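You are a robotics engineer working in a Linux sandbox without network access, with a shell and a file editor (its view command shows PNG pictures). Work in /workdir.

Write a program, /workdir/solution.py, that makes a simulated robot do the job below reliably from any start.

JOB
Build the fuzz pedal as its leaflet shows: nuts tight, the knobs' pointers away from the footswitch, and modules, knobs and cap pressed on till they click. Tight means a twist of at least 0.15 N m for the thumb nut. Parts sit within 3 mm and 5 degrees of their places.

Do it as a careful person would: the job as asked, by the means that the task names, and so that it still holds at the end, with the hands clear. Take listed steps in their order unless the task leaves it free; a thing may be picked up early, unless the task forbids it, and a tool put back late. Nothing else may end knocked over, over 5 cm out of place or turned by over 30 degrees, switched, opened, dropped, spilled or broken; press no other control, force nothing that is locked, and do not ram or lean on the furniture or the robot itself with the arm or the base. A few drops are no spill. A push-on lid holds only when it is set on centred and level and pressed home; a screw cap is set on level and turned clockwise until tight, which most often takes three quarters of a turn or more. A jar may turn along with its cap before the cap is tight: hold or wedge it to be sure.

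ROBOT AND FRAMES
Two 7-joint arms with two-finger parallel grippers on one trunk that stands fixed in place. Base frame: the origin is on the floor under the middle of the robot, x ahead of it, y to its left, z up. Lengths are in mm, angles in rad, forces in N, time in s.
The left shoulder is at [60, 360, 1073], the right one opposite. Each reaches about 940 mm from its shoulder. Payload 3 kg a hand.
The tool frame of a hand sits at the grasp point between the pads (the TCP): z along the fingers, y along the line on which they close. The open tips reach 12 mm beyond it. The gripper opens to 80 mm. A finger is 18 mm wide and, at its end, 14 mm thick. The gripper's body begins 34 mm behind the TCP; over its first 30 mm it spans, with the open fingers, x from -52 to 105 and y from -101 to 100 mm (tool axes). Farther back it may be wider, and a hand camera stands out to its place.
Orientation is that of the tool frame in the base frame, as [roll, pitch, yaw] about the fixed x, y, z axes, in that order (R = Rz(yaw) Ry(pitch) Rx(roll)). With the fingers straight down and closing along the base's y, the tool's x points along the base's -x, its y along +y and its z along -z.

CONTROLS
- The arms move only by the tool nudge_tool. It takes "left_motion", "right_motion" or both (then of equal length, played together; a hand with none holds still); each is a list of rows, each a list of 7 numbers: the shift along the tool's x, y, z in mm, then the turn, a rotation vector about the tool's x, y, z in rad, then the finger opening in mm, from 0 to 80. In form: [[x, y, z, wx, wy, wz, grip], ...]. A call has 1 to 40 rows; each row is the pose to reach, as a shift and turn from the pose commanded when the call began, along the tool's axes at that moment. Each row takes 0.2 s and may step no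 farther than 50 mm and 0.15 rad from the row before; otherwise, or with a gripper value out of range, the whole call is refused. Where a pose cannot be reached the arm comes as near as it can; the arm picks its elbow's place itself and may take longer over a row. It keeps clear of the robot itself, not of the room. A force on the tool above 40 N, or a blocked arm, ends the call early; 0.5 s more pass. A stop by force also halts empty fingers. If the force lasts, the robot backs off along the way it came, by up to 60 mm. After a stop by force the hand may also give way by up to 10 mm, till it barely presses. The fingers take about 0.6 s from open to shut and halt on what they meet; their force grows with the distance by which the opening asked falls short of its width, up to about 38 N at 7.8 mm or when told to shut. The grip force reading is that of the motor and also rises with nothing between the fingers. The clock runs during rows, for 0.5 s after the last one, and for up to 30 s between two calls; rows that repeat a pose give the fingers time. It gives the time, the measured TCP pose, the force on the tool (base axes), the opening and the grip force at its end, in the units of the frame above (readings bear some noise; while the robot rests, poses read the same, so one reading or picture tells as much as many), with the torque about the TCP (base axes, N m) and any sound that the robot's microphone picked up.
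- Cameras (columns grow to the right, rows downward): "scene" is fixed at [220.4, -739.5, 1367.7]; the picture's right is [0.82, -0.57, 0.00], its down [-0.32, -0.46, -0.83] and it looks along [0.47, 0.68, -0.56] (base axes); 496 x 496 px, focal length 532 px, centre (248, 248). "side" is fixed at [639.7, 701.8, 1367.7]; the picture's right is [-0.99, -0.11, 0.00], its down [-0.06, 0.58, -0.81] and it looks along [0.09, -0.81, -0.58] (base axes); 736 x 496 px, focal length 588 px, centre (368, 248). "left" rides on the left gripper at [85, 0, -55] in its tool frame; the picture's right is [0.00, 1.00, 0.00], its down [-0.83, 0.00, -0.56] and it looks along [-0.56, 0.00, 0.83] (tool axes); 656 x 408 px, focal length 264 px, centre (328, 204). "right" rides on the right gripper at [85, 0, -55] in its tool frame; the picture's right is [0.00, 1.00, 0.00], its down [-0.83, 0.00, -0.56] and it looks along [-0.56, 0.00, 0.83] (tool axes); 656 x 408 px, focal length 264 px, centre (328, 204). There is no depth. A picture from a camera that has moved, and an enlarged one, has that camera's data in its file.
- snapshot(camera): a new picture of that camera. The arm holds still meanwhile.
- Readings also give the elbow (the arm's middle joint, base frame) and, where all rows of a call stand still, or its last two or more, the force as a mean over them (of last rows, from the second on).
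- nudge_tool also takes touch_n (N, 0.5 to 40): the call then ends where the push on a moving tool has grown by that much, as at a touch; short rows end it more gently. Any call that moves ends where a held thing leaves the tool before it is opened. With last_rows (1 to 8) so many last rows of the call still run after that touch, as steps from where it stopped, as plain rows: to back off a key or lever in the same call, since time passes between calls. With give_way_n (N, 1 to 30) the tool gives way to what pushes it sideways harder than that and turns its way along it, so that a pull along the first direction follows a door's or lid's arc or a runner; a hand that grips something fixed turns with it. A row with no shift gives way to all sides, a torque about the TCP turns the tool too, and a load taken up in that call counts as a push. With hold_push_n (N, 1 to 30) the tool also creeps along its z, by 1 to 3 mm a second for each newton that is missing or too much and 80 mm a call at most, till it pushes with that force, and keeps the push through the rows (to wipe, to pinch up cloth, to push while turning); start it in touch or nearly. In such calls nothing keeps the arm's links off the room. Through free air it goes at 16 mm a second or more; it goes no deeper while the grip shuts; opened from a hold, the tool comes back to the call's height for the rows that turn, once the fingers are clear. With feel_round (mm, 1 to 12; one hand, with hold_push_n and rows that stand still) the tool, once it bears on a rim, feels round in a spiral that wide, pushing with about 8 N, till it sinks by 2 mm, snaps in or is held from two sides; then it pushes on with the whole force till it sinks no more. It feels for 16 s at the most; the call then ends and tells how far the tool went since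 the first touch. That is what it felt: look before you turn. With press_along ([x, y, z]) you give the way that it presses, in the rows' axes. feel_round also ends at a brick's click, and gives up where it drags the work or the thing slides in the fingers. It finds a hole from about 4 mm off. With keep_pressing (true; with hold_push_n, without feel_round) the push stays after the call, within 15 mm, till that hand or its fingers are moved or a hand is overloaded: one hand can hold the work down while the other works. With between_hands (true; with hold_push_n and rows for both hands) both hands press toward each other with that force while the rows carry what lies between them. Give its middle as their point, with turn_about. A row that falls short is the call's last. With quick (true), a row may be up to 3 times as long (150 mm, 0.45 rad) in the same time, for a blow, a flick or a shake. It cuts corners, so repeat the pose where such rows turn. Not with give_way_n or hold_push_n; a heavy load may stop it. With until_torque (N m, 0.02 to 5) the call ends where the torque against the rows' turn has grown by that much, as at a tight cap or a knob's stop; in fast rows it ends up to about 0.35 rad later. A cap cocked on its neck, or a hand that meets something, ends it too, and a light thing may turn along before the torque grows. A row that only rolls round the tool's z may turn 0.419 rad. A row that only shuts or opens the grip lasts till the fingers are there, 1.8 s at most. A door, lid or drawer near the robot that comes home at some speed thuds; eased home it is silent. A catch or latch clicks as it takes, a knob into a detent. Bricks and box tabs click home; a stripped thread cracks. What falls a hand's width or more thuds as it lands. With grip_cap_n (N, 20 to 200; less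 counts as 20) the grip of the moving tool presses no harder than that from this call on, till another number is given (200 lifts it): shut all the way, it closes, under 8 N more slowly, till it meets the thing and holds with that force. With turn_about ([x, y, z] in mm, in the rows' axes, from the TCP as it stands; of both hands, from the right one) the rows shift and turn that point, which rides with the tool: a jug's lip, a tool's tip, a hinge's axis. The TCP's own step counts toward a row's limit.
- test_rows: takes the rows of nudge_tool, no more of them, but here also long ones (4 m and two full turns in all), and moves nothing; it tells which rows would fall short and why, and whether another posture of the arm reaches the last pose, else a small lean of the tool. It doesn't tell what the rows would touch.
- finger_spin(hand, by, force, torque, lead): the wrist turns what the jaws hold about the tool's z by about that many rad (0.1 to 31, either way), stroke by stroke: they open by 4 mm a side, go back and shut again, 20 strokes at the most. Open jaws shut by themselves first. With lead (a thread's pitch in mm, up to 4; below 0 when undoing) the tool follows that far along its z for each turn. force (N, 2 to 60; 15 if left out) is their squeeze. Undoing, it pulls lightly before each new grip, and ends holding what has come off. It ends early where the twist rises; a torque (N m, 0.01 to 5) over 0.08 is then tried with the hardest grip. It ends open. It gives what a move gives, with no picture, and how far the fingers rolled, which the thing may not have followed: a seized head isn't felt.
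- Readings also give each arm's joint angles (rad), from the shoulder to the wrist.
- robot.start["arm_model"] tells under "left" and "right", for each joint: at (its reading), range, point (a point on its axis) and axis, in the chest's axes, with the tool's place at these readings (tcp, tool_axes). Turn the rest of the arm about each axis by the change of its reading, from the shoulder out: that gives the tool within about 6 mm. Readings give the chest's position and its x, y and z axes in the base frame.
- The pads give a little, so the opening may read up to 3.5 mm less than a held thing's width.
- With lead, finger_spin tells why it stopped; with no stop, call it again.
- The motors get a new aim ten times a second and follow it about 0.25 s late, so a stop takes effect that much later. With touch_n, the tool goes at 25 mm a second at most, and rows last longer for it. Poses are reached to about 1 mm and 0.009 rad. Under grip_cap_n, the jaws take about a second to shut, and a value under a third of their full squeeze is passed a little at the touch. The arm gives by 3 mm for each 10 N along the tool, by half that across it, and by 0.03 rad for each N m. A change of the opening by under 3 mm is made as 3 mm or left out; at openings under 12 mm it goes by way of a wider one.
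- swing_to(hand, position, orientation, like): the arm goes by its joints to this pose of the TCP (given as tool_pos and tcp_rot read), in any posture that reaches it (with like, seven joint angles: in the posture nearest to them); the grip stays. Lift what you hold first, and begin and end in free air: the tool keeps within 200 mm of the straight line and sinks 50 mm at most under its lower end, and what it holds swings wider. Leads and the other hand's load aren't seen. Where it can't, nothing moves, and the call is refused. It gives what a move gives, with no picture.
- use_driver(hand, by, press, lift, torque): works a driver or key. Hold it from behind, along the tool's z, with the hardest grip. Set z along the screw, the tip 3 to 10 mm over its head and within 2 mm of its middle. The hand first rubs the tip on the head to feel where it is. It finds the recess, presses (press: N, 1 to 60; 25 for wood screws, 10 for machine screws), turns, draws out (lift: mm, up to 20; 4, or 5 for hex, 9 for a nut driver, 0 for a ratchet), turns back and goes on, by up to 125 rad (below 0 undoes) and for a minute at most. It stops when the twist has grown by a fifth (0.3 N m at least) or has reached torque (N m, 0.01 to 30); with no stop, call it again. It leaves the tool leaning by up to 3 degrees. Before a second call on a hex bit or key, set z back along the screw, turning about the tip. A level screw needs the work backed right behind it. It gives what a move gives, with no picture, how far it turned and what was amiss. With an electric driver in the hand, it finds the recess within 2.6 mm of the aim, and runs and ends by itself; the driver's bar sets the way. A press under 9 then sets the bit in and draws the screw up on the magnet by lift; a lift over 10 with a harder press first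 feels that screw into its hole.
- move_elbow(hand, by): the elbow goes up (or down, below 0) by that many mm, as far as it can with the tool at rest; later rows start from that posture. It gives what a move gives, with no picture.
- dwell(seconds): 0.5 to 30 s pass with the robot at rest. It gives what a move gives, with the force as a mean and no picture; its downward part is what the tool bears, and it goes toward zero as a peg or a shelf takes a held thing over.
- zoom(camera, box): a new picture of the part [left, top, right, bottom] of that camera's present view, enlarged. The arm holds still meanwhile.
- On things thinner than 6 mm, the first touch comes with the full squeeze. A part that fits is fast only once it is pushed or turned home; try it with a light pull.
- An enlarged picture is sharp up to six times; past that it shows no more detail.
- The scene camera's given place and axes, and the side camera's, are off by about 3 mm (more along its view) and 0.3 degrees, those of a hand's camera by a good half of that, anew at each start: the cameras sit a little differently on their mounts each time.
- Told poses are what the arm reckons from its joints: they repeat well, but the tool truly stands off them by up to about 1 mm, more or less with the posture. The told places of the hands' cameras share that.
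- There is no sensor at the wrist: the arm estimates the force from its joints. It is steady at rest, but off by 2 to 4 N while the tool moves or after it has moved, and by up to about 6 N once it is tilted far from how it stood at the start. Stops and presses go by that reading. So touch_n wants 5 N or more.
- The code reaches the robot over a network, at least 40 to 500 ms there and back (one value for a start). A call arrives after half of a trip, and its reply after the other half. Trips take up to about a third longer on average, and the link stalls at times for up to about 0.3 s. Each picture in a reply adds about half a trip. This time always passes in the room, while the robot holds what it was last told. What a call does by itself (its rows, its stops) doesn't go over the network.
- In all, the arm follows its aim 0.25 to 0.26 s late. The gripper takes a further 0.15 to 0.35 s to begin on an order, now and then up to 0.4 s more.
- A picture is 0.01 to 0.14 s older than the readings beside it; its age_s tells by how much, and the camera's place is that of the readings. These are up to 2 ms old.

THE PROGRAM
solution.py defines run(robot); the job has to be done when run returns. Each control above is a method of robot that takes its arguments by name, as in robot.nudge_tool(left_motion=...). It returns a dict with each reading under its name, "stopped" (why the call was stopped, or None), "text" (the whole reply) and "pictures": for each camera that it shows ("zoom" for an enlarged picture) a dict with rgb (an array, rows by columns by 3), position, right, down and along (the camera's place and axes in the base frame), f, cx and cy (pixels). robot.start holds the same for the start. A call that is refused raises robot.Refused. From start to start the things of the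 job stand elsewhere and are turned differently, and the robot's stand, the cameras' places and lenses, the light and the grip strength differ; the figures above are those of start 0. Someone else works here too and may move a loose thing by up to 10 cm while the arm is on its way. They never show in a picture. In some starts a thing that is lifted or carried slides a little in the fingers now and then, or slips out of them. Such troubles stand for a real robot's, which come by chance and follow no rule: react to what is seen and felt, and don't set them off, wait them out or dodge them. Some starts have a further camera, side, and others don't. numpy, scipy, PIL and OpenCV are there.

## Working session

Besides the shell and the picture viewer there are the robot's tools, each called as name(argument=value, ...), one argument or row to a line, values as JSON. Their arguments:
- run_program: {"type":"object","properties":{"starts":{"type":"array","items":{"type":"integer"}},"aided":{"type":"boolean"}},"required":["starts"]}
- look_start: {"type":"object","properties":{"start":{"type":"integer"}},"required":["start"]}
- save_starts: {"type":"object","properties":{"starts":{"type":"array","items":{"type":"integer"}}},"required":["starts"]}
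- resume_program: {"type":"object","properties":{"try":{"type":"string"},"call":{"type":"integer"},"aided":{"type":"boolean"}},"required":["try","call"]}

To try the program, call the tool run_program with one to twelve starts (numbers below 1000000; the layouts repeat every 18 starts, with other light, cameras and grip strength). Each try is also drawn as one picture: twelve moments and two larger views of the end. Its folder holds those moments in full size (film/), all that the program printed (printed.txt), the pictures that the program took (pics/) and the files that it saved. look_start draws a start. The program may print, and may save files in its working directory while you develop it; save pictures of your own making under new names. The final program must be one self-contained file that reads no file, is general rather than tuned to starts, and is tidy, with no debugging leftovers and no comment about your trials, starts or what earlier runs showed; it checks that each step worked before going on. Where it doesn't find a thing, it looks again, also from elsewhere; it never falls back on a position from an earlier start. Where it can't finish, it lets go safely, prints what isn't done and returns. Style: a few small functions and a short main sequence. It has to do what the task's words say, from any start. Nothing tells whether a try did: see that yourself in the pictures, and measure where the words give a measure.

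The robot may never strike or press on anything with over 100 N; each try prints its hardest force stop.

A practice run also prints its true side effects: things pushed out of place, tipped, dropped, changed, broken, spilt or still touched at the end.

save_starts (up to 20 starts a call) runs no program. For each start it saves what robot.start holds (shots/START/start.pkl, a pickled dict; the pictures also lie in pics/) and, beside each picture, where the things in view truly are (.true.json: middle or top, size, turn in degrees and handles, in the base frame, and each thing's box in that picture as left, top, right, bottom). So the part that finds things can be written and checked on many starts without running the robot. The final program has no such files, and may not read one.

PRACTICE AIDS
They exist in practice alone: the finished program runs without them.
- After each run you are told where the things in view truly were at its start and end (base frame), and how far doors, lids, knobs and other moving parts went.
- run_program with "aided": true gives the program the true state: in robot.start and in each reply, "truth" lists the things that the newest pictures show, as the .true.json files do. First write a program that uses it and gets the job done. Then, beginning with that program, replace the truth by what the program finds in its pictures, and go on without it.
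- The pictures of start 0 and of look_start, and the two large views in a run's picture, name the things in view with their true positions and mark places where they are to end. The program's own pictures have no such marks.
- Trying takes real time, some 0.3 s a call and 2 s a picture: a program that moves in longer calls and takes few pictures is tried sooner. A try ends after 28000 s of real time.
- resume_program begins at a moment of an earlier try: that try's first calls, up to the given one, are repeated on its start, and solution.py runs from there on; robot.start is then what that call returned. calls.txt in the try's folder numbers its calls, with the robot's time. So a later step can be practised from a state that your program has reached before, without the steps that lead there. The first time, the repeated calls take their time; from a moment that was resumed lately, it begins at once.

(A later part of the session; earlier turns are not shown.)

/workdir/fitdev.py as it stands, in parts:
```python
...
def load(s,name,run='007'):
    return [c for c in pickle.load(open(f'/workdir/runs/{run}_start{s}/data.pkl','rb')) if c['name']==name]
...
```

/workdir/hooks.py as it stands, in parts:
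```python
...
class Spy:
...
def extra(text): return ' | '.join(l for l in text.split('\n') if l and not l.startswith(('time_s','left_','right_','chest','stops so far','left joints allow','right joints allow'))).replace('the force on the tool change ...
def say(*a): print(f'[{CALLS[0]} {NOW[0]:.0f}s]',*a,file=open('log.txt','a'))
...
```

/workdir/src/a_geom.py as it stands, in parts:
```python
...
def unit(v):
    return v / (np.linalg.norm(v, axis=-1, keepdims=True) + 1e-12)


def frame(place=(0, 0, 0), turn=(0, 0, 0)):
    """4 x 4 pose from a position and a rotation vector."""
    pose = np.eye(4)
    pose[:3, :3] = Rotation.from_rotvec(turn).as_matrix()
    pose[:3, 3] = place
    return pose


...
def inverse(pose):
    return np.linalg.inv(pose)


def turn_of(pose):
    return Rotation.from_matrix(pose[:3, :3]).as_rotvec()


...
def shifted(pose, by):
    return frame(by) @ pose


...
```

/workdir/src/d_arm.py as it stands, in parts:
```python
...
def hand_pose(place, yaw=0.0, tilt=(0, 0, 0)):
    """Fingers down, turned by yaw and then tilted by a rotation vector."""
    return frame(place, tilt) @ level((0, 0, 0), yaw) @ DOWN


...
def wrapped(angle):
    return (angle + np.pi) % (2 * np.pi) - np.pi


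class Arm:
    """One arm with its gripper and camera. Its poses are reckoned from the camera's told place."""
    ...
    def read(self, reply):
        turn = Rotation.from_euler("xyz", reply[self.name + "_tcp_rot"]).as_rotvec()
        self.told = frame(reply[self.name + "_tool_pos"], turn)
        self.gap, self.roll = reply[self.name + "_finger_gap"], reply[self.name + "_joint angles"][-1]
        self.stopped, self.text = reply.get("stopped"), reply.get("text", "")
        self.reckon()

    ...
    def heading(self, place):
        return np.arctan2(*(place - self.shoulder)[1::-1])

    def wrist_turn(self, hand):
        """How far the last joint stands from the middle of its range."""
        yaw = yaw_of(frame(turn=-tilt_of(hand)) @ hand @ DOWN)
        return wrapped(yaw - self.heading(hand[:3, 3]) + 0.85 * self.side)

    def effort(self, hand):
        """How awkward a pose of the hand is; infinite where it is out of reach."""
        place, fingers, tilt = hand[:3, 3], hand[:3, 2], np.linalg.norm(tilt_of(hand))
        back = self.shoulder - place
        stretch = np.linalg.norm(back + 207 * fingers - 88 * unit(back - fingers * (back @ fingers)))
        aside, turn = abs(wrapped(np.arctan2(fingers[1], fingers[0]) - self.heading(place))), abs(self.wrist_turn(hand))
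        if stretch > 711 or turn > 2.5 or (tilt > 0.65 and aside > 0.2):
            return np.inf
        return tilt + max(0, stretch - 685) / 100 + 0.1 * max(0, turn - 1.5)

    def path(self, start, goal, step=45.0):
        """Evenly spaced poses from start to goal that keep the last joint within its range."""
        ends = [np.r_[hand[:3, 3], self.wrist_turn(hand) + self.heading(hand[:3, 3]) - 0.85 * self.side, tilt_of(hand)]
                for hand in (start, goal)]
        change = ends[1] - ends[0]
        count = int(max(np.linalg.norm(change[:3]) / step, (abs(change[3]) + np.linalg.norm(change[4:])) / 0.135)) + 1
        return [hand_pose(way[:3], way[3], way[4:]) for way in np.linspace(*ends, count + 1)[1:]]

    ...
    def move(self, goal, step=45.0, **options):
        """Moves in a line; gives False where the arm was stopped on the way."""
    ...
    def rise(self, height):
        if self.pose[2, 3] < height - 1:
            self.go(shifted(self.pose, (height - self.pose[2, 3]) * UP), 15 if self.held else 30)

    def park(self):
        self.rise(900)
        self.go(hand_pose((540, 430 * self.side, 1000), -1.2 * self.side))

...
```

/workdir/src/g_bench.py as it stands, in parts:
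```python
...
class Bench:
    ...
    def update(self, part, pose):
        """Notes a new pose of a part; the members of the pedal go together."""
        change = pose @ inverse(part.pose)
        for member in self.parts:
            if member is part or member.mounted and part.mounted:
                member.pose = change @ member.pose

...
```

```bash
cd /workdir; cat lib.py hooks.py; cat solution.py; ls tries | tail -5 2>/dev/null
```

```text
import glob,pickle,sys,time
for _f in sorted(glob.glob('/workdir/src/[a-h]_*.py')): exec(compile(open(_f).read(),_f,'exec'))
np.set_printoptions(precision=2, suppress=True, linewidth=170)
# development only: logging, overlays, checkpoints
import os,traceback
from PIL import Image
np.set_printoptions(precision=2, suppress=True, linewidth=200)
CALLS=[0]; MADE=[0]; LIMIT=[800]; NOW=[0.0]; PIC=[0]; LAST={}; T0=time.time(); TAG=[str(os.getpid())+'-'+str(int(T0)%100000)]
class Spy:
    def __init__(s,r): s.r=r; s.start=r.start; s.Refused=r.Refused
    def __getattr__(s,n):
        f=getattr(s.r,n)
        def g(**k):
            CALLS[0]+=1; MADE[0]+=1
            if MADE[0]>LIMIT[0]: raise SystemExit('call limit')
            try: out=f(**k)
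            except s.Refused as e: say('REFUSED',e); raise
            NOW[0]=out.get('time_s',NOW[0]); LAST['r']=out
            if out.get('truth'): LAST['t']=out['truth']
            return out
        return g
def ptxt(p): return f'{p[:3,3]} yaw {np.degrees(yaw_of(p)):.1f} lean {np.degrees(lean_of(p)):.1f}'
def extra(text): return ' | '.join(l for l in text.split('\n') if l and not l.startswith(('time_s','left_','right_','chest','stops so far','left joints allow','right joints allow'))).replace('the force on the tool changed by as much as was asked','TOUCH').replace("; the commanded pose now lies on the row's line, as far along as the tool got",'').replace('; the commanded pose is now the measured one','')[:300]
def say(*a): print(f'[{CALLS[0]} {NOW[0]:.0f}s]',*a,file=open('log.txt','a'))
def F(s): return np.array(LAST['r'][s.name+'_wrist_force'])
_play=Arm.play
def play(s,poses,**k):
    _play(s,poses,**k); g=poses[-1]
    say('   ',s.name[0],len(poses),s.pose[:3,3],'e',s.pose[:3,3]-g[:3,3],(turn_of(s.pose@inverse(g))*1000).round(),'F',F(s),'g',round(s.opening,1),s.gap,k or '',extra(s.text))
Arm.play=play
_screw=Arm.screw
def screw(s,a,st):
    q=s.roll; r=_screw(s,a,st); say('  screw',f'{a:.2f} {st} q {q:.2f}>{s.roll:.2f}',s.pose[:3,3],'F',F(s),'T',LAST['r'][s.name+'_ft_torque'][2],s.gap,extra(s.text)); return r
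Arm.screw=screw
def overlay(view,shape,pose,k=1.0):
    im=cv2.resize(view.rgb,None,fx=k,fy=k,interpolation=cv2.INTER_CUBIC)
    _,px,n,sharp=view.contours(shape,pose,4/view.scale(apply(pose,shape.middle)))
    for p,s in zip(px,sharp): cv2.circle(im,tuple(int(round(x)) for x in ((p+0.5)*k-0.5)*16),12,(0,255,255) if s else (255,0,255),-1,cv2.LINE_AA,4)
    return im
KINDS={'nine volt battery':'battery','circuit board':'board','pedal lid':'lid','red clipping module':'red','yellow clipping module':'yellow','thumb nut':'nut','pedal knob':'knob','footswitch cap':'cap','pedal board':'mat','pedal case':'case'}
def versus(name,shape,out):
    mid=apply(out,shape.middle); ts=[t for t in LAST['r'].get('truth') or [] if KINDS.get(t['name'])==name]
    if not ts: return ''
    t=min(ts,key=lambda t:np.linalg.norm(mid-t['centre'])); return f"| T {np.round(mid-t['centre'],1)} yaw {(t['yaw']+270)%360-180:.0f} tilt {t['tilt']}"
_fit=fit; INNER=[0]; MATCH={}
def note(what,shape,pose,view,out,m):
    if view.rgb.shape[1]<=656:
        name=next((n for n,s in SHAPES.items() if s is shape),'fingers'); PIC[0]+=1; os.makedirs('o',exist_ok=True)
        Image.fromarray(overlay(view,shape,out)).save(f'o/{CALLS[0]:04d}_{name}.jpg',quality=85)
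        say(' ',what,name,m,ptxt(out),'d',apply(out,shape.middle)-apply(pose,shape.middle),np.degrees(turn_of(out@inverse(pose))).round(1),versus(name,shape,out))
def fit(shape,pose,views,*a,**k):
    out,m=_fit(shape,pose,views,*a,**k); MATCH[out.tobytes()]=m
    if not INNER[0] and isinstance(shape,Shape): note('fit',shape,pose,views[-1],out,f'm {m:.2f}')
    return out,m
_refind=refind
def refind(part,view,*a):
    INNER[0]+=1; MATCH.clear()
    try: out=_refind(part,view,*a)
    except Trouble: note('REFIND FAILED',part.shape,part.pose,view,part.pose,f'best {max(MATCH.values()):.2f}'); raise
    finally: INNER[0]-=1
    note('refind',part.shape,part.pose,view,out,f'm {MATCH[out.tobytes()]:.2f}/{len(MATCH)}'); return out
_locate=locate
def locate(kind,view,middle,span,relief):
    INNER[0]+=1; MATCH.clear(); r,out=_locate(kind,view,middle,span,relief); INNER[0]-=1
    note('locate',SHAPES[kind],shifted(out,middle-apply(out,SHAPES[kind].middle)),view,out,f'r {r:.2f} m {MATCH[out.tobytes()]:.2f}'); return r,out
_survey=Bench.survey
def survey(s,*a,**k):
    _survey(s,*a,**k); say('SURVEY mat',ptxt(s.mat.pose))
    for p in s.parts: say('  ',p.kind,p.middle,f'yaw {np.degrees(yaw_of(p.pose)):.1f} lean {np.degrees(lean_of(p.pose)):.1f}',p.mounted or '')
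Bench.survey=survey
_take=Bench.take
def take(s,part,planner):
    say('TAKE',part.kind,part.middle); p=_take(s,part,planner); say('TOOK',p.arm.name,f'w {p.grasp.width} cost {p.cost:.2f} tilt {np.linalg.norm(tilt_of(p.arm.pose)):.2f}',p.final and 'final' or 'aside '+ptxt(p.goal)); return p
Bench.take=take
_let_go=Bench.let_go
def let_go(s):
    e=sys.exc_info()[1]; msg=f'TROUBLE {e} '+'>'.join(f.name for f in traceback.extract_tb(e.__traceback__) if f.filename!='<string>'); say(msg); print(CALLS[0],msg); _let_go(s)
Bench.let_go=let_go
_insert=insert
def insert(b,arm,seat):
    _insert(b,arm,seat); say('INSERTED',arm.held.kind,ptxt(inverse(b.first('case').pose@seat)@arm.held.pose))
_attempt=attempt
def attempt(b,step,*d):
    if b.known: checkpoint(b,step.__name__+(d[0] if d and isinstance(d[0],str) else ''))
    return _attempt(b,step,*d)
class Pk(pickle.Pickler):
    def persistent_id(s,o):
        if isinstance(o,Shape): return ('shape',next(n for n,x in SHAPES.items() if x is o))
        if isinstance(o,Spy): return ('robot',)
        if isinstance(o,type) and o.__name__ in('Bench','Arm','Part','Plan','Grasp','Refused'): return ('class',o.__name__)
def checkpoint(b,tag):
    os.makedirs('/workdir/cp',exist_ok=True); Pk(open(f'/workdir/cp/{tag}_{CALLS[0]}_{NOW[0]:.1f}.pkl','wb')).dump((CALLS[0],b)); say('CHECKPOINT',tag,f'real {time.time()-T0:.0f}s')
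def restore(robot):
    t=robot.start.get('time_s',0)
    if not t: return None
    here=np.array([robot.start[n+'_tool_pos'] for n in('left','right')])
    class Un(pickle.Unpickler):
        def persistent_load(s,i): return SHAPES[i[1]] if i[0]=='shape' else robot if i[0]=='robot' else robot.Refused if i[1]=='Refused' else globals()[i[1]]
    for f in sorted([f for f in glob.glob('/workdir/cp/*.pkl') if -0.15<t-float(f.rsplit('_',1)[1][:-4])<6],key=os.path.getmtime)[::-1]:
        n,b=Un(open(f,'rb')).load()
        if np.abs(np.array([a.told[:3,3] for a in b.arms])-here).max()<1: CALLS[0]=n; NOW[0]=t; say('RESTORED',f); return b
_run=run
def run(robot):
    global Bench
    robot=Spy(robot); b=restore(robot)
    if b is not None:
        Bench=lambda r: b
        done=[p for p in b.parts if p.mounted]; base=inverse(b.first('case').pose); inner=attempt
        def skipping(b,step,*d):
            if step is draw_case_near and b.home is not None: return
            if step is mount and any(p.kind==d[0] and np.linalg.norm((base@p.pose)[:2,3]-d[1][:2])<5 for p in done): return
            return inner(b,step,*d)
        globals()['attempt']=skipping
    _run(robot); print(f'real {time.time()-T0:.0f}s')
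exec(open('/workdir/lib.py').read()); exec(open('/workdir/hooks.py').read())
def run(robot):
    robot=Spy(robot); LIMIT[0]=40; arm=Arm(robot,'right'); arm.opening=0
    def q(r): say('  q',np.array(r['right_joint angles']),r['right_elbow'])
    q(robot.start); start=arm.pose
    def goal(xy,z): h=arm.heading(np.r_[xy,0]); return hand_pose((*xy,z),h+np.pi,-0.85*np.array([-np.sin(h),np.cos(h),0]))
    def test(g):
        rows=[[*map(float,(*s[:3,3],*turn_of(s),0))] for s in (inverse(arm.pose)@p for p in arm.path(arm.pose,g,100))]
        r=robot.test_rows(right_motion=rows[:40]); say('TEST',r['text'][:500])
    g=goal((670,-190),795); test(g)
    r=robot.move_elbow(hand='right',by=-80); arm.read(r); q(r); say(extra(r['text'])); test(g)
    arm.move(g); q(LAST['r'])
    for xy in ((730,-183),(600,-200),(600,-380),(800,-300)):
        arm.move(goal(xy,790)); q(LAST['r'])
    arm.move(shifted(start,20*UP)); q(LAST['r'])
    arm.move(g); q(LAST['r'])ls: cannot access 'tries': No such file or directory
```

```bash
cd /workdir; ls runs | tail -5; ls runs/027_start0 | head; cat > solution.py <<'EOF'
exec(open('/workdir/lib.py').read()); exec(open('/workdir/hooks.py').read())
def run(robot):
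    robot=Spy(robot); LIMIT[0]=40
    st=pickle.load(open('/workdir/shots/0/start.pkl','rb')); now=robot.start; robot.start=dict(st); robot.start.update({k:v for k,v in now.items() if k!='pictures'})
    arm=Arm(robot,'right'); arm.opening=0
    def q(r): say('  q',np.array(r['right_joint angles']),r['right_elbow'])
    say(robot.start['arm_model']['right']['range'])
    q(robot.start); start=arm.pose
    def goal(xy,z): h=arm.heading(np.r_[xy,0]); return hand_pose((*xy,z),h+np.pi,-0.85*np.array([-np.sin(h),np.cos(h),0]))
    def test(g):
        rows=[[*map(float,(*s[:3,3],*turn_of(s),0))] for s in (inverse(arm.pose)@p for p in arm.path(arm.pose,g,100))]
        r=robot.test_rows(right_motion=rows[:40]); say('TEST',r['text'][:500])
    g=goal((670,-190),795); test(g)
    r=robot.move_elbow(hand='right',by=-80); arm.read(r); q(r); say(extra(r['text'])); test(g)
    arm.move(g); q(LAST['r'])
    for xy in ((730,-183),(600,-200),(600,-380),(800,-300)):
        arm.move(goal(xy,790)); q(LAST['r'])
    arm.move(shifted(start,20*UP)); q(LAST['r'])
    arm.move(g); q(LAST['r'])
EOF
ls shots | head -30; sed -n 20,32p runs/027_start0/calls.txt | cut -c1-200
```

```text
025_start2
026_start2
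027_start0
027_start2
028_start0
calls.txt
film
film.png
log.txt
o
pics
printed.txt
solution.py
0
1
10
11
12
13
14
15
16
17
2
3
4
5
6
7
8
9
20 45.6 s zoom
21 47.6 s nudge_tool
22 49.9 s nudge_tool
23 50.4 s zoom
24 52.4 s nudge_tool
25 54.7 s nudge_tool
26 56.6 s nudge_tool
27 58.5 s nudge_tool
28 63.6 s nudge_tool
29 65.0 s nudge_tool
30 66.2 s nudge_tool
31 67.6 s nudge_tool
32 72.6 s nudge_tool
```

resume_program(
  try="027_start0",
  call=27,
)

```text
start 0: the program ran to its end; ended at 85 s after 12 calls; force stops 0; side effects: none; picture: runs/029_start0/film.png
truly, at the start (base frame, mm): nine volt battery middle [709.0, 253.0, 757.0], turned 131.0 degrees; circuit board middle [882.0, 210.0, 774.0], turned 150.0 degrees; pedal lid middle [879.0, -303.0, 765.0], turned 85.0 degrees; red clipping module middle [639.0, 119.0, 754.0], turned -80.0 degrees; yellow clipping module middle [719.0, -164.0, 754.0], turned 115.0 degrees; thumb nut middle [609.0, -64.0, 754.0], turned -122.0 degrees; thumb nut middle [705.0, -345.0, 754.0], turned -27.0 degrees; pedal knob middle [633.0, -171.0, 756.0], turned -54.0 degrees; pedal knob middle [773.0, -227.0, 756.0], turned 81.0 degrees; pedal knob middle [737.0, -481.0, 756.0], turned -42.0 degrees; footswitch cap middle [621.0, -1.0, 754.0], turned 114.0 degrees; pedal board middle [753.0, -114.0, 748.0], turned -90.0 degrees; pedal case middle [808.0, -114.0, 776.0], turned -90.0 degrees
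truly, at the end (base frame, mm): nine volt battery middle [709.0, 253.0, 757.0], turned 131.0 degrees; circuit board middle [882.0, 210.0, 774.0], turned 150.0 degrees; pedal lid middle [879.0, -302.0, 765.0], turned 85.0 degrees; red clipping module middle [639.0, 119.0, 754.0], turned -80.0 degrees; yellow clipping module middle [714.0, -168.0, 754.0], turned -114.0 degrees; thumb nut middle [609.0, -64.0, 754.0], turned -122.0 degrees; thumb nut middle [705.0, -345.0, 754.0], turned -27.0 degrees; pedal knob middle [633.0, -171.0, 756.0], turned -54.0 degrees; pedal knob middle [773.0, -227.0, 756.0], turned 81.0 degrees; pedal knob middle [737.0, -481.0, 756.0], turned -42.0 degrees; footswitch cap middle [621.0, -1.0, 754.0], turned 114.0 degrees; pedal board middle [753.0, -114.0, 748.0], turned -90.0 degrees; pedal case middle [808.0, -114.0, 776.0], turned -90.0 degrees; pedal leaflet middle [1086.0, -34.0, 873.0], turned -96.0 degrees
```

```bash
cd /workdir; cat runs/029_start0/log.txt | cut -c1-420; grep -n "joint 6" runs/027_start0/log.txt | head -5 | cut -c1-400; sed -n 1,60p runs/027_start0/log.txt | cut -c1-220 | grep -v "^\[1[0-9] " | tail -28
```

```text
[0 0s] [[-2.86234, 2.86234], [-1.72788, 1.72788], [-2.86234, 2.86234], [0.10472, 3.03687], [-2.86234, 2.86234], [-0.57596, 3.12414], [-3.64774, 2.07694]]
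[0 0s]   q [ 0.39  0.73 -0.04  1.91  0.58  0.1  -0.64] [314.0, -260.0, 1253.0]
[1 0s] TEST every row is in reach
[2 61s]   q [ 1.16  1.09 -0.94  1.8   1.62  0.65 -1.11] [240.9, -108.7, 1176.9]
[2 61s] 
[3 61s] TEST right hand would fall short: row 22, 23, 24, 25, 26 (row 22: joint 2, 7 at its end (1 is at the shoulder); short by 2.0 mm and 0.105 rad; another posture of the arm reaches the last pose)
[4 67s]     r 20 [ 681.2 -184.   795.4] e [0.95 0.35 0.35] [ 32.  18. -30.] F [2.3 2.8 0. ] g 0 0.0  stopped in row 20 (right hand): the held thing left the tool
[4 67s]   q [ 1.52  1.47 -1.2   2.04  2.41  0.8  -3.63] [154.0, -47.1, 1075.2]
[5 68s]     r 9 [ 695.2 -181.7  795.4] e [-34.8   1.3   5.4] [ 359.  189. -364.] F [0.9 1.9 0.2] g 0 0.0  right hand out of reach, approached as far as the arm can: row 3 (row 3: joint 2, 7 at its end (1 is at the shoulder); short by 7.0 mm and 0.122 rad)
[5 68s]   q [ 1.57  1.72 -1.3   2.02  2.48  0.91 -3.64] [139.0, -50.9, 1003.0]
[6 70s]     r 7 [ 693.3 -181.2  796.4] e [93.3 18.8  6.4] [ 344.  191. -385.] F [ 2.6  2.1 -0.7] g 0 0.0  right hand out of reach, approached as far as the arm can: row 1 (row 1: joint 2, 7 at its end (1 is at the shoulder); short by 17.0 mm and 0.105 rad)
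[6 70s]   q [ 1.58  1.72 -1.3   2.02  2.48  0.91 -3.65] [136.0, -50.1, 1002.9]
[7 71s]     r 7 [ 688.7 -188.4  796.6] e [ 88.7 191.6   6.6] [350. 133. -75.] F [2.2 0.4 1.1] g 0 0.0  right hand out of reach, approached as far as the arm can: row 1 (row 1: joint 2, 7 at its end (1 is at the shoulder); short by 35.0 mm and 0.07 rad)
[7 71s]   q [ 1.59  1.72 -1.29  2.04  2.47  0.9  -3.65] [133.0, -49.9, 1002.1]
[8 72s]     r 6 [ 692.1 -190.7  797.9] e [-107.9  109.3    7.9] [ 336.  157. -202.] F [ 0.8  1.5 -0.2] g 0 0.0  right hand out of reach, approached as far as the arm can: row 1 (row 1: joint 2, 7 at its end (1 is at the shoulder); short by 35.0 mm and 0.105 rad)
[8 72s]   q [ 1.58  1.73 -1.3   2.03  2.44  0.9  -3.63] [136.0, -49.9, 1003.0]
[9 77s]     r 20 [ 713.3 -167.1  814.1] e [-0.13 -0.02 -0.47] [-6. -5.  1.] F [1.5 0.4 0.2] g 0 0.0  
[10 78s]     r 4 [ 714.3 -166.   815.1] e [-0.2 -0.1 -0.3] [-2. -6.  5.] F [ 0.3 -0.7  0.1] g 0 0.0  
[10 78s]   q [ 1.23  1.12 -1.04  1.83  1.65  0.73 -1.1 ] [228.1, -98.0, 1173.1]
[11 84s]     r 20 [ 680.4 -184.6  799.5] e [ 0.18 -0.14 -0.14] [-3. -5. -1.] F [2.7 1.3 0.3] g 0 0.0  
[12 85s]     r 8 [ 678.8 -185.   799.4] e [8.8 5.  4.4] [ 369.  188. -381.] F [2.6 0.6 1.6] g 0 0.0  right hand out of reach, approached as far as the arm can: row 2 (row 2: joint 2, 7 at its end (1 is at the shoulder); short by 2.0 mm and 0.105 rad)
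[12 85s]   q [ 1.62  1.72 -1.29  2.08  2.5   0.92 -3.64] [123.1, -47.0, 1003.0]
32:[29 65s]     r 8 [ 678.29 -186.36  795.44] e [8.56 3.98 0.5 ] [ 364.  187. -366.] F [2.1 1.1 2.3] g 0.0 15.0  right hand out of reach, approached as far as the arm can: row 2 (row 2: joint 6 at its end (1 is at the shoulder); short by 2.0 mm and 0.07 rad)
33:[30 66s]     r 7 [ 678.19 -186.36  793.74] e [ 8.46  3.98 19.84] [ 347.  180. -348.] F [1.8 1.5 0.7] g 0.0 15.0  right hand out of reach, approached as far as the arm can: row 1 (row 1: joint 6 at its end (1 is at the shoulder); short by 4.0 mm and 0.087 rad)
74:[65 146s]     r 8 [ 676.82 -185.45  795.3 ] e [8.17 5.2  0.6 ] [ 379.  193. -386.] F [3.8 0.7 1.5] g 0.0 15.0  right hand out of reach, approached as far as the arm can: row 2 (row 2: joint 6 at its end (1 is at the shoulder); short by 2.0 mm and 0.105 rad)
75:[66 147s]     r 7 [ 677.02 -185.75  794.4 ] e [ 8.37  4.9  19.52] [ 366.  191. -369.] F [4.5 0.9 0.4] g 0.0 15.0  right hand out of reach, approached as far as the arm can: row 1 (row 1: joint 6 at its end (1 is at the shoulder); short by 4.0 mm and 0.087 rad)
116:[101 227s]     r 8 [ 677.1  -186.56  795.99] e [8.45 4.09 0.99] [ 348.  184. -349.] F [3.1 0.  0.7] g 0.0 15.0  right hand out of reach, approached as far as the arm can: row 2 (row 2: joint 6 at its end (1 is at the shoulder); short by 1.0 mm and 0.052 rad)
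[30 66s]     r 7 [ 678.19 -186.36  793.74] e [ 8.46  3.98 19.84] [ 347.  180. -348.] F [1.8 1.5 0.7] g 0.0 15.0  right hand out of reach, approached as far as the arm can: row 1 (row 1: joint 6 at its end (1 is at the sh
[30 66s] TROUBLE the right hand did not get where it was to go attempt>draw_case_near>put_down>go>required
[31 68s]     r 2 [ 678.29 -186.36  793.84] e [0.1 0.  0.1] [0. 0. 0.] F [1.8 1.5 0.8] g 0.0 15.0  
[32 73s]     r 20 [ 711.89 -167.86  795.04] e [-0.43 -0.16  0.49] [-0.  1. -1.] F [2.1 1.2 1.2] g 0.0 15.0  
[33 74s]     r 3 [ 713.59 -166.96  795.14] e [-0.43 -0.19  0.55] [-1.  2.  5.] F [ 1.6 -0.5 -0.1] g 0.0 15.0  
[34 76s]     r 3 [ 714.29 -166.56  774.14] e [0.27 0.21 0.25] [-1.  2.  5.] F [1.4 1.9 1.8] g 0.0 15.0  
[35 78s]     r 5 [ 714.29 -166.76  767.34] e [0.27 0.01 0.45] [-3.  2. -4.] F [ 1.8 -0.7  1.6] g 0.0 15.0 {'touch_n': 9} 
[36 80s]     r 9 [ 713.79 -166.66  763.94] e [-0.23  0.11  3.05] [-3.  2. -4.] F [1.6 0.4 1.3] g 0.0 15.0 {'touch_n': 7} stopped in row 7 (right hand): TOUCH
[37 82s]     r 2 [ 713.79 -166.56  764.04] e [0.  0.1 0.1] [ 0.  0. -0.] F [1.5 0.4 0.9] g 23.0 23.1  
[38 84s]     r 6 [ 713.79 -166.56  789.14] e [0.  0.  0.1] [ 0.  0. -0.] F [ 2.4  1.7 -0.1] g 23.0 23.1  
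[39 87s]     r 8 [ 713.59 -167.56  949.44] e [-0.2  -1.   -0.56] [ 0.  0. -0.] F [0.9 0.6 1.4] g 23.0 23.1  
[40 92s]     r 20 [ 649.49 -232.36 1045.74] e [-0.11 -1.81  0.16] [ 5. -3.  6.] F [2.2 0.7 0.1] g 80.0 79.8  
[41 94s]     r 5 [ 640.29 -240.96 1059.84] e [ 0.29 -0.96 -0.16] [ 3. -2.  2.] F [1.3 3.  0.7] g 80.0 79.8  
[47 102s]     l 21 [ 640.43  239.79 1059.46] e [ 0.43 -0.21 -0.54] [4. 4. 5.] F [-0.5  1.5  0.8] g 80.0 80.1  
[52 102s] SURVEY mat [ 752.69 -113.58  746.1 ] yaw -0.3 lean 0.0
[52 102s]    case [ 807.99 -115.78  776.58] yaw -0.5 lean 0.1 True
[52 102s]    lid [ 876.4  -303.99  767.12] yaw 174.2 lean 4.7 
[52 102s]    board [881.96 209.56 774.39] yaw -119.8 lean 5.2 
[52 102s]    battery [710.53 253.4  755.97] yaw -139.4 lean 4.7 
[52 102s]    red [640.86 120.19 753.11] yaw 10.6 lean 90.4 
[52 102s]    yellow [ 718.   -163.97  753.68] yaw 23.1 lean 90.1 
[52 102s]    nut [607.17 -65.66 751.96] yaw 5.7 lean 0.0 
[52 102s]    nut [ 703.48 -346.58  752.04] yaw 15.0 lean 0.1 
[52 102s]    cap [621.64   0.17 752.2 ] yaw -4.1 lean 0.1 
[52 102s]    knob [ 734.19 -482.34  754.13] yaw 45.4 lean 0.7 
[52 102s]    knob [ 632.63 -171.28  755.27] yaw 34.1 lean 0.3 
[52 102s]    knob [ 772.16 -227.99  754.51] yaw 174.0 lean 0.3 
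[52 102s] TAKE yellow [ 718.   -163.97  753.68]
```

```bash
cd /workdir; cat > solution.py <<'EOF'
exec(open('/workdir/lib.py').read()); exec(open('/workdir/hooks.py').read())
def run(robot):
    robot=Spy(robot); LIMIT[0]=400
    st=pickle.load(open('/workdir/shots/0/start.pkl','rb')); now=robot.start; robot.start=dict(st); robot.start.update({k:v for k,v in now.items() if k!='pictures'})
    arm=Arm(robot,'right'); arm.opening=0; Arm(robot,'left').park()
    def q(r): say('  q',np.array(r['right_joint angles']),r['right_elbow'])
    q(robot.start); start=arm.pose
    def goal(xy,z,aside): h=arm.heading(np.r_[xy,0])+aside; return hand_pose((*xy,z),h+np.pi,-0.85*np.array([-np.sin(h),np.cos(h),0]))
    def test(g,back=None):
        over=shifted(g,(830-g[2,3])*UP); way=arm.path(arm.pose,over,100); way=way[1::2]+[over,g]
        rows=[[*map(float,(*s[:3,3],*turn_of(s),0))] for s in (inverse(arm.pose)@p for p in way)]
        r=robot.test_rows(right_motion=rows[:40]); return r['text']
    arm.rise(830)
    for xy in ((610,-190),(690,-190),(780,-190),(610,-330),(700,-330),(800,-330),(610,-450),(750,-450),(610,-50),(610,80)):
        for aside in (-2.4,-1.9,-1.57,-1.2,-0.8,0.8,1.2,1.57,1.9):
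            g=goal(xy,757,aside); place,fingers=g[:3,3],g[:3,2]; back=arm.shoulder-place
            stretch=np.linalg.norm(back + 207 * fingers - 88 * unit(back - fingers * (back @ fingers)))
            if stretch<730: say(xy,aside,f'stretch {stretch:.0f} turn {arm.wrist_turn(g):.2f}',test(g)[:200].replace('right hand would fall short:','').replace(' (1 is at the shoulder)',''))
    for aside in (-1.57,1.57):
        arm.move(goal((680,-250),860,aside)); q(LAST['r']); arm.move(hand_pose((680,-250,860))); q(LAST['r'])
EOF
```

```text
(no output)
```

resume_program(
  try="027_start0",
  call=27,
)

```text
start 0: the program ran to its end; ended at 120 s after 88 calls; force stops 0; side effects: fz yellow is still touched; picture: runs/030_start0/film.png
truly, at the start (base frame, mm): nine volt battery middle [709.0, 253.0, 757.0], turned 131.0 degrees; circuit board middle [882.0, 210.0, 774.0], turned 150.0 degrees; pedal lid middle [879.0, -303.0, 765.0], turned 85.0 degrees; red clipping module middle [639.0, 119.0, 754.0], turned -80.0 degrees; yellow clipping module middle [719.0, -164.0, 754.0], turned 115.0 degrees; thumb nut middle [609.0, -64.0, 754.0], turned -122.0 degrees; thumb nut middle [705.0, -345.0, 754.0], turned -27.0 degrees; pedal knob middle [633.0, -171.0, 756.0], turned -54.0 degrees; pedal knob middle [773.0, -227.0, 756.0], turned 81.0 degrees; pedal knob middle [737.0, -481.0, 756.0], turned -42.0 degrees; footswitch cap middle [621.0, -1.0, 754.0], turned 114.0 degrees; pedal board middle [753.0, -114.0, 748.0], turned -90.0 degrees; pedal case middle [808.0, -114.0, 776.0], turned -90.0 degrees
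truly, at the end (base frame, mm): nine volt battery middle [709.0, 253.0, 757.0], turned 131.0 degrees; circuit board middle [882.0, 210.0, 774.0], turned 150.0 degrees; pedal lid middle [879.0, -302.0, 765.0], turned 85.0 degrees; red clipping module middle [639.0, 119.0, 754.0], turned -80.0 degrees; yellow clipping module middle [680.0, -249.0, 849.0], turned 90.0 degrees; thumb nut middle [609.0, -64.0, 754.0], turned -122.0 degrees; thumb nut middle [705.0, -345.0, 754.0], turned -27.0 degrees; pedal knob middle [633.0, -171.0, 756.0], turned -54.0 degrees; pedal knob middle [773.0, -227.0, 756.0], turned 81.0 degrees; pedal knob middle [737.0, -481.0, 756.0], turned -42.0 degrees; footswitch cap middle [621.0, -1.0, 754.0], turned 114.0 degrees; pedal board middle [753.0, -114.0, 748.0], turned -90.0 degrees; pedal case middle [808.0, -114.0, 776.0], turned -90.0 degrees
```

```bash
cd /workdir; cat runs/030_start0/log.txt | cut -c1-200 | sed 's/^\[[0-9]* [0-9]*s\]//; s/every row is in reach/OK/'
```

```text
     l 3 [540.3 430.2 999.5] e [ 0.3  0.2 -0.5] [ 1. -3. -1.] F [-0.3  0.9 -1. ] g 80.0 80.1  
   q [ 0.39  0.73 -0.04  1.91  0.58  0.1  -0.64] [314.0, -260.0, 1253.0]
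     r 4 [ 714.3 -165.9  829.8] e [-0.2  0.  -0.2] [-0.  0.  0.] F [ 3.7 -0.3 -0.2] g 0 15.0  
 (610, -190) -2.4 stretch 643 turn -0.11 OK
 (610, -190) -1.9 stretch 582 turn 0.39 OK
 (610, -190) -1.57 stretch 535 turn 0.72 OK
 (610, -190) -1.2 stretch 484 turn 1.09 OK
 (610, -190) -0.8 stretch 445 turn 1.49 OK
 (610, -190) 0.8 stretch 445 turn 3.09 OK
 (610, -190) 1.2 stretch 484 turn -2.79 OK
 (610, -190) 1.57 stretch 535 turn -2.42 OK
 (610, -190) 1.9 stretch 582 turn -2.09 OK
 (690, -190) -2.4 stretch 718 turn -0.11 OK
 (690, -190) -1.9 stretch 654 turn 0.39 OK
 (690, -190) -1.57 stretch 606 turn 0.72 OK
 (690, -190) -1.2 stretch 555 turn 1.09 OK
 (690, -190) -0.8 stretch 515 turn 1.49 OK
 (690, -190) 0.8 stretch 515 turn 3.09 OK
 (690, -190) 1.2 stretch 555 turn -2.79 OK
 (690, -190) 1.57 stretch 606 turn -2.42 OK
 (690, -190) 1.9 stretch 654 turn -2.09 OK
 (780, -190) -1.57 stretch 689 turn 0.72 OK
 (780, -190) -1.2 stretch 637 turn 1.09 OK
 (780, -190) -0.8 stretch 597 turn 1.49 OK
 (780, -190) 0.8 stretch 597 turn 3.09 OK
 (780, -190) 1.2 stretch 637 turn -2.79 OK
 (780, -190) 1.57 stretch 689 turn -2.42 OK
 (610, -330) -2.4 stretch 619 turn -0.11 OK
 (610, -330) -1.9 stretch 558 turn 0.39 OK
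 (610, -330) -1.57 stretch 512 turn 0.72 OK
 (610, -330) -1.2 stretch 462 turn 1.09 OK
 (610, -330) -0.8 stretch 423 turn 1.49 OK
 (610, -330) 0.8 stretch 423 turn 3.09 OK
 (610, -330) 1.2 stretch 462 turn -2.79 OK
 (610, -330) 1.57 stretch 512 turn -2.42 OK
 (610, -330) 1.9 stretch 558 turn -2.09 OK
 (700, -330) -2.4 stretch 706 turn -0.11 OK
 (700, -330) -1.9 stretch 643 turn 0.39 OK
 (700, -330) -1.57 stretch 595 turn 0.72 OK
 (700, -330) -1.2 stretch 544 turn 1.09 OK
 (700, -330) -0.8 stretch 504 turn 1.49 OK
 (700, -330) 0.8 stretch 504 turn 3.09 OK
 (700, -330) 1.2 stretch 544 turn -2.79 OK
 (700, -330) 1.57 stretch 595 turn -2.42 OK
 (700, -330) 1.9 stretch 643 turn -2.09 OK
 (800, -330) -1.57 stretch 690 turn 0.72 OK
 (800, -330) -1.2 stretch 638 turn 1.09 OK
 (800, -330) -0.8 stretch 597 turn 1.49 OK
 (800, -330) 0.8 stretch 597 turn 3.09 OK
 (800, -330) 1.2 stretch 638 turn -2.79 OK
 (800, -330) 1.57 stretch 690 turn -2.42 OK
 (610, -450) -2.4 stretch 625 turn -0.11 OK
 (610, -450) -1.9 stretch 565 turn 0.39 OK
 (610, -450) -1.57 stretch 518 turn 0.72 OK
 (610, -450) -1.2 stretch 468 turn 1.09 OK
 (610, -450) -0.8 stretch 428 turn 1.49 OK
 (610, -450) 0.8 stretch 428 turn 3.09 OK
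 (610, -450) 1.2 stretch 468 turn -2.79 OK
 (610, -450) 1.57 stretch 518 turn -2.42 OK
 (610, -450) 1.9 stretch 565 turn -2.09 OK
 (750, -450) -1.9 stretch 696 turn 0.39 OK
 (750, -450) -1.57 stretch 647 turn 0.72 OK
 (750, -450) -1.2 stretch 596 turn 1.09 OK
 (750, -450) -0.8 stretch 555 turn 1.49 OK
 (750, -450) 0.8 stretch 555 turn 3.09 OK
 (750, -450) 1.2 stretch 596 turn -2.79 OK
 (750, -450) 1.57 stretch 647 turn -2.42 OK
 (750, -450) 1.9 stretch 696 turn -2.09 OK
 (610, -50) -2.4 stretch 697 turn -0.11 OK
 (610, -50) -1.9 stretch 634 turn 0.39 OK
 (610, -50) -1.57 stretch 586 turn 0.72 OK
 (610, -50) -1.2 stretch 536 turn 1.09 OK
 (610, -50) -0.8 stretch 496 turn 1.49 OK
 (610, -50) 0.8 stretch 496 turn 3.09 OK
 (610, -50) 1.2 stretch 536 turn -2.79 OK
 (610, -50) 1.57 stretch 586 turn -2.42 OK
 (610, -50) 1.9 stretch 634 turn -2.09 OK
 (610, 80) -1.9 stretch 704 turn 0.39 OK
 (610, 80) -1.57 stretch 655 turn 0.72 OK
 (610, 80) -1.2 stretch 604 turn 1.09 OK
 (610, 80) -0.8 stretch 563 turn 1.49 OK
 (610, 80) 0.8 stretch 563 turn 3.09 OK
 (610, 80) 1.2 stretch 604 turn -2.79 OK
 (610, 80) 1.57 stretch 655 turn -2.42 OK
 (610, 80) 1.9 stretch 704 turn -2.09 OK
     r 20 [ 680.1 -249.7  859.9] e [ 0.1  0.3 -0.1] [ 3. -2. -4.] F [-0.2  3.1 -2. ] g 0 15.0  
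   q [ 0.99  0.82 -0.73  1.79 -0.4   0.93 -1.07] [255.1, -161.2, 1244.0]
     r 22 [ 680.3 -250.4  859.6] e [ 0.3 -0.4 -0.4] [-2.  2.  6.] F [0.3 0.5 1.1] g 0 15.0  
   q [ 0.76  0.64 -0.63  1.89  0.51  0.79 -0.15] [269.0, -228.9, 1286.9]
     r 19 [ 680.2 -249.9  860. ] e [0.2 0.1 0. ] [-2. -1.  3.] F [-1.  -1.4  2.9] g 0 15.0  
   q [ 0.36  0.72 -0.46  1.72  1.17  1.36  0.71] [321.1, -301.9, 1261.0]
     r 19 [ 679.9 -249.9  860.1] e [-0.1  0.1  0.1] [ 1. -4. -2.] F [-0.7  1.3  1.4] g 0 15.0  
   q [ 0.76  0.63 -0.63  1.89  0.52  0.78 -0.15] [268.0, -229.1, 1287.9]
```

```bash
cd /workdir; sed -i 's/(tilt > 0.65 and aside > 0.2)/(tilt > 0.65 and aside < 1.0)/' src/d_arm.py; cat > solution.py <<'EOF'
exec(open('/workdir/lib.py').read()); exec(open('/workdir/hooks.py').read())
def run(robot):
    robot=Spy(robot); LIMIT[0]=1400; arms=[Arm(robot,'left'),Arm(robot,'right')]; rng=np.random.default_rng(1); data=[]
    for arm,other in (arms,arms[::-1]):
        other.park()
        for rep in range(5):
            while True:
                s=hand_pose((rng.uniform(600,800),arm.side*rng.uniform(0,450),900),rng.uniform(-np.pi,np.pi))
                if arm.effort(s)<1: break
            arm.rise(900); ok=arm.move(s)
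            n=0
            while n<90:
                t=rng.choice([0,0.15,0.3,0.42,0.55,0.55,0.85,0.85])*rng.choice([-1,1])
                g=hand_pose((rng.uniform(590,920),arm.side*rng.uniform(-120,500),757),rng.uniform(-np.pi,np.pi))@frame(turn=(0,t,0))
                if abs(t)>0.6 and g[2,0]<0: continue
                if not arm.effort(g)<1.2: continue
                n+=1
                over=shifted(g,(860-g[2,3])*UP); way=arm.path(arm.pose,over,100)[1::2]+[over,g]
                rows=[[*map(float,(*s[:3,3],*turn_of(s),0))] for s in (inverse(arm.pose)@p for p in way)]
                try: txt=robot.test_rows(**{arm.name+'_motion':rows[:40]})['text']
                except robot.Refused as e: txt='REF '+str(e)
                place,fingers=g[:3,3],g[:3,2]; back=arm.shoulder-place
                stretch=np.linalg.norm(back + 207 * fingers - 88 * unit(back - fingers * (back @ fingers)))
                aside=wrapped(np.arctan2(fingers[1], fingers[0]) - arm.heading(place))
                data.append((arm.name,arm.pose,g,txt))
                if 'every row' not in txt: say(arm.name[0],place[:2].round(),f'from {arm.wrist_turn(arm.pose):.1f} tilt {t:.2f} aside {aside:.2f} stretch {stretch:.0f} turn {arm.wrist_turn(g):.2f} rows {len(rows)}',txt.split('short:')[-1].replace(' (1 is at the shoulder)','')[:130])
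    pickle.dump(data,open('/workdir/reach.pkl','wb'))
EOF
```

```text
(no output)
```

run_program(
  starts=[0],
)

```text
start 0: the program ran to its end; ended at 462 s after 913 calls; force stops 0; side effects: none; picture: runs/031_start0/film.png
truly, at the start (base frame, mm): nine volt battery middle [709.0, 253.0, 757.0], turned 131.0 degrees; circuit board middle [882.0, 210.0, 774.0], turned 150.0 degrees; pedal lid middle [879.0, -303.0, 765.0], turned 85.0 degrees; red clipping module middle [639.0, 119.0, 754.0], turned -80.0 degrees; yellow clipping module middle [719.0, -164.0, 754.0], turned 115.0 degrees; thumb nut middle [609.0, -64.0, 754.0], turned -122.0 degrees; thumb nut middle [705.0, -345.0, 754.0], turned -27.0 degrees; pedal knob middle [633.0, -171.0, 756.0], turned -54.0 degrees; pedal knob middle [773.0, -227.0, 756.0], turned 81.0 degrees; pedal knob middle [737.0, -481.0, 756.0], turned -42.0 degrees; footswitch cap middle [621.0, -1.0, 754.0], turned 114.0 degrees; pedal board middle [753.0, -114.0, 748.0], turned -90.0 degrees; pedal case middle [808.0, -114.0, 776.0], turned -90.0 degrees
truly, at the end (base frame, mm): nine volt battery middle [709.0, 253.0, 757.0], turned 131.0 degrees; circuit board middle [882.0, 210.0, 774.0], turned 150.0 degrees; pedal lid middle [879.0, -303.0, 765.0], turned 85.0 degrees; red clipping module middle [639.0, 119.0, 754.0], turned -80.0 degrees; yellow clipping module middle [719.0, -164.0, 754.0], turned 115.0 degrees; thumb nut middle [609.0, -64.0, 754.0], turned -122.0 degrees; thumb nut middle [705.0, -345.0, 754.0], turned -27.0 degrees; pedal knob middle [633.0, -171.0, 756.0], turned -54.0 degrees; pedal knob middle [773.0, -227.0, 756.0], turned 81.0 degrees; pedal knob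 middle [737.0, -481.0, 756.0], turned -42.0 degrees; footswitch cap middle [621.0, -1.0, 754.0], turned 114.0 degrees; pedal board middle [753.0, -114.0, 748.0], turned -90.0 degrees; pedal case middle [808.0, -114.0, 776.0], turned -90.0 degrees
```

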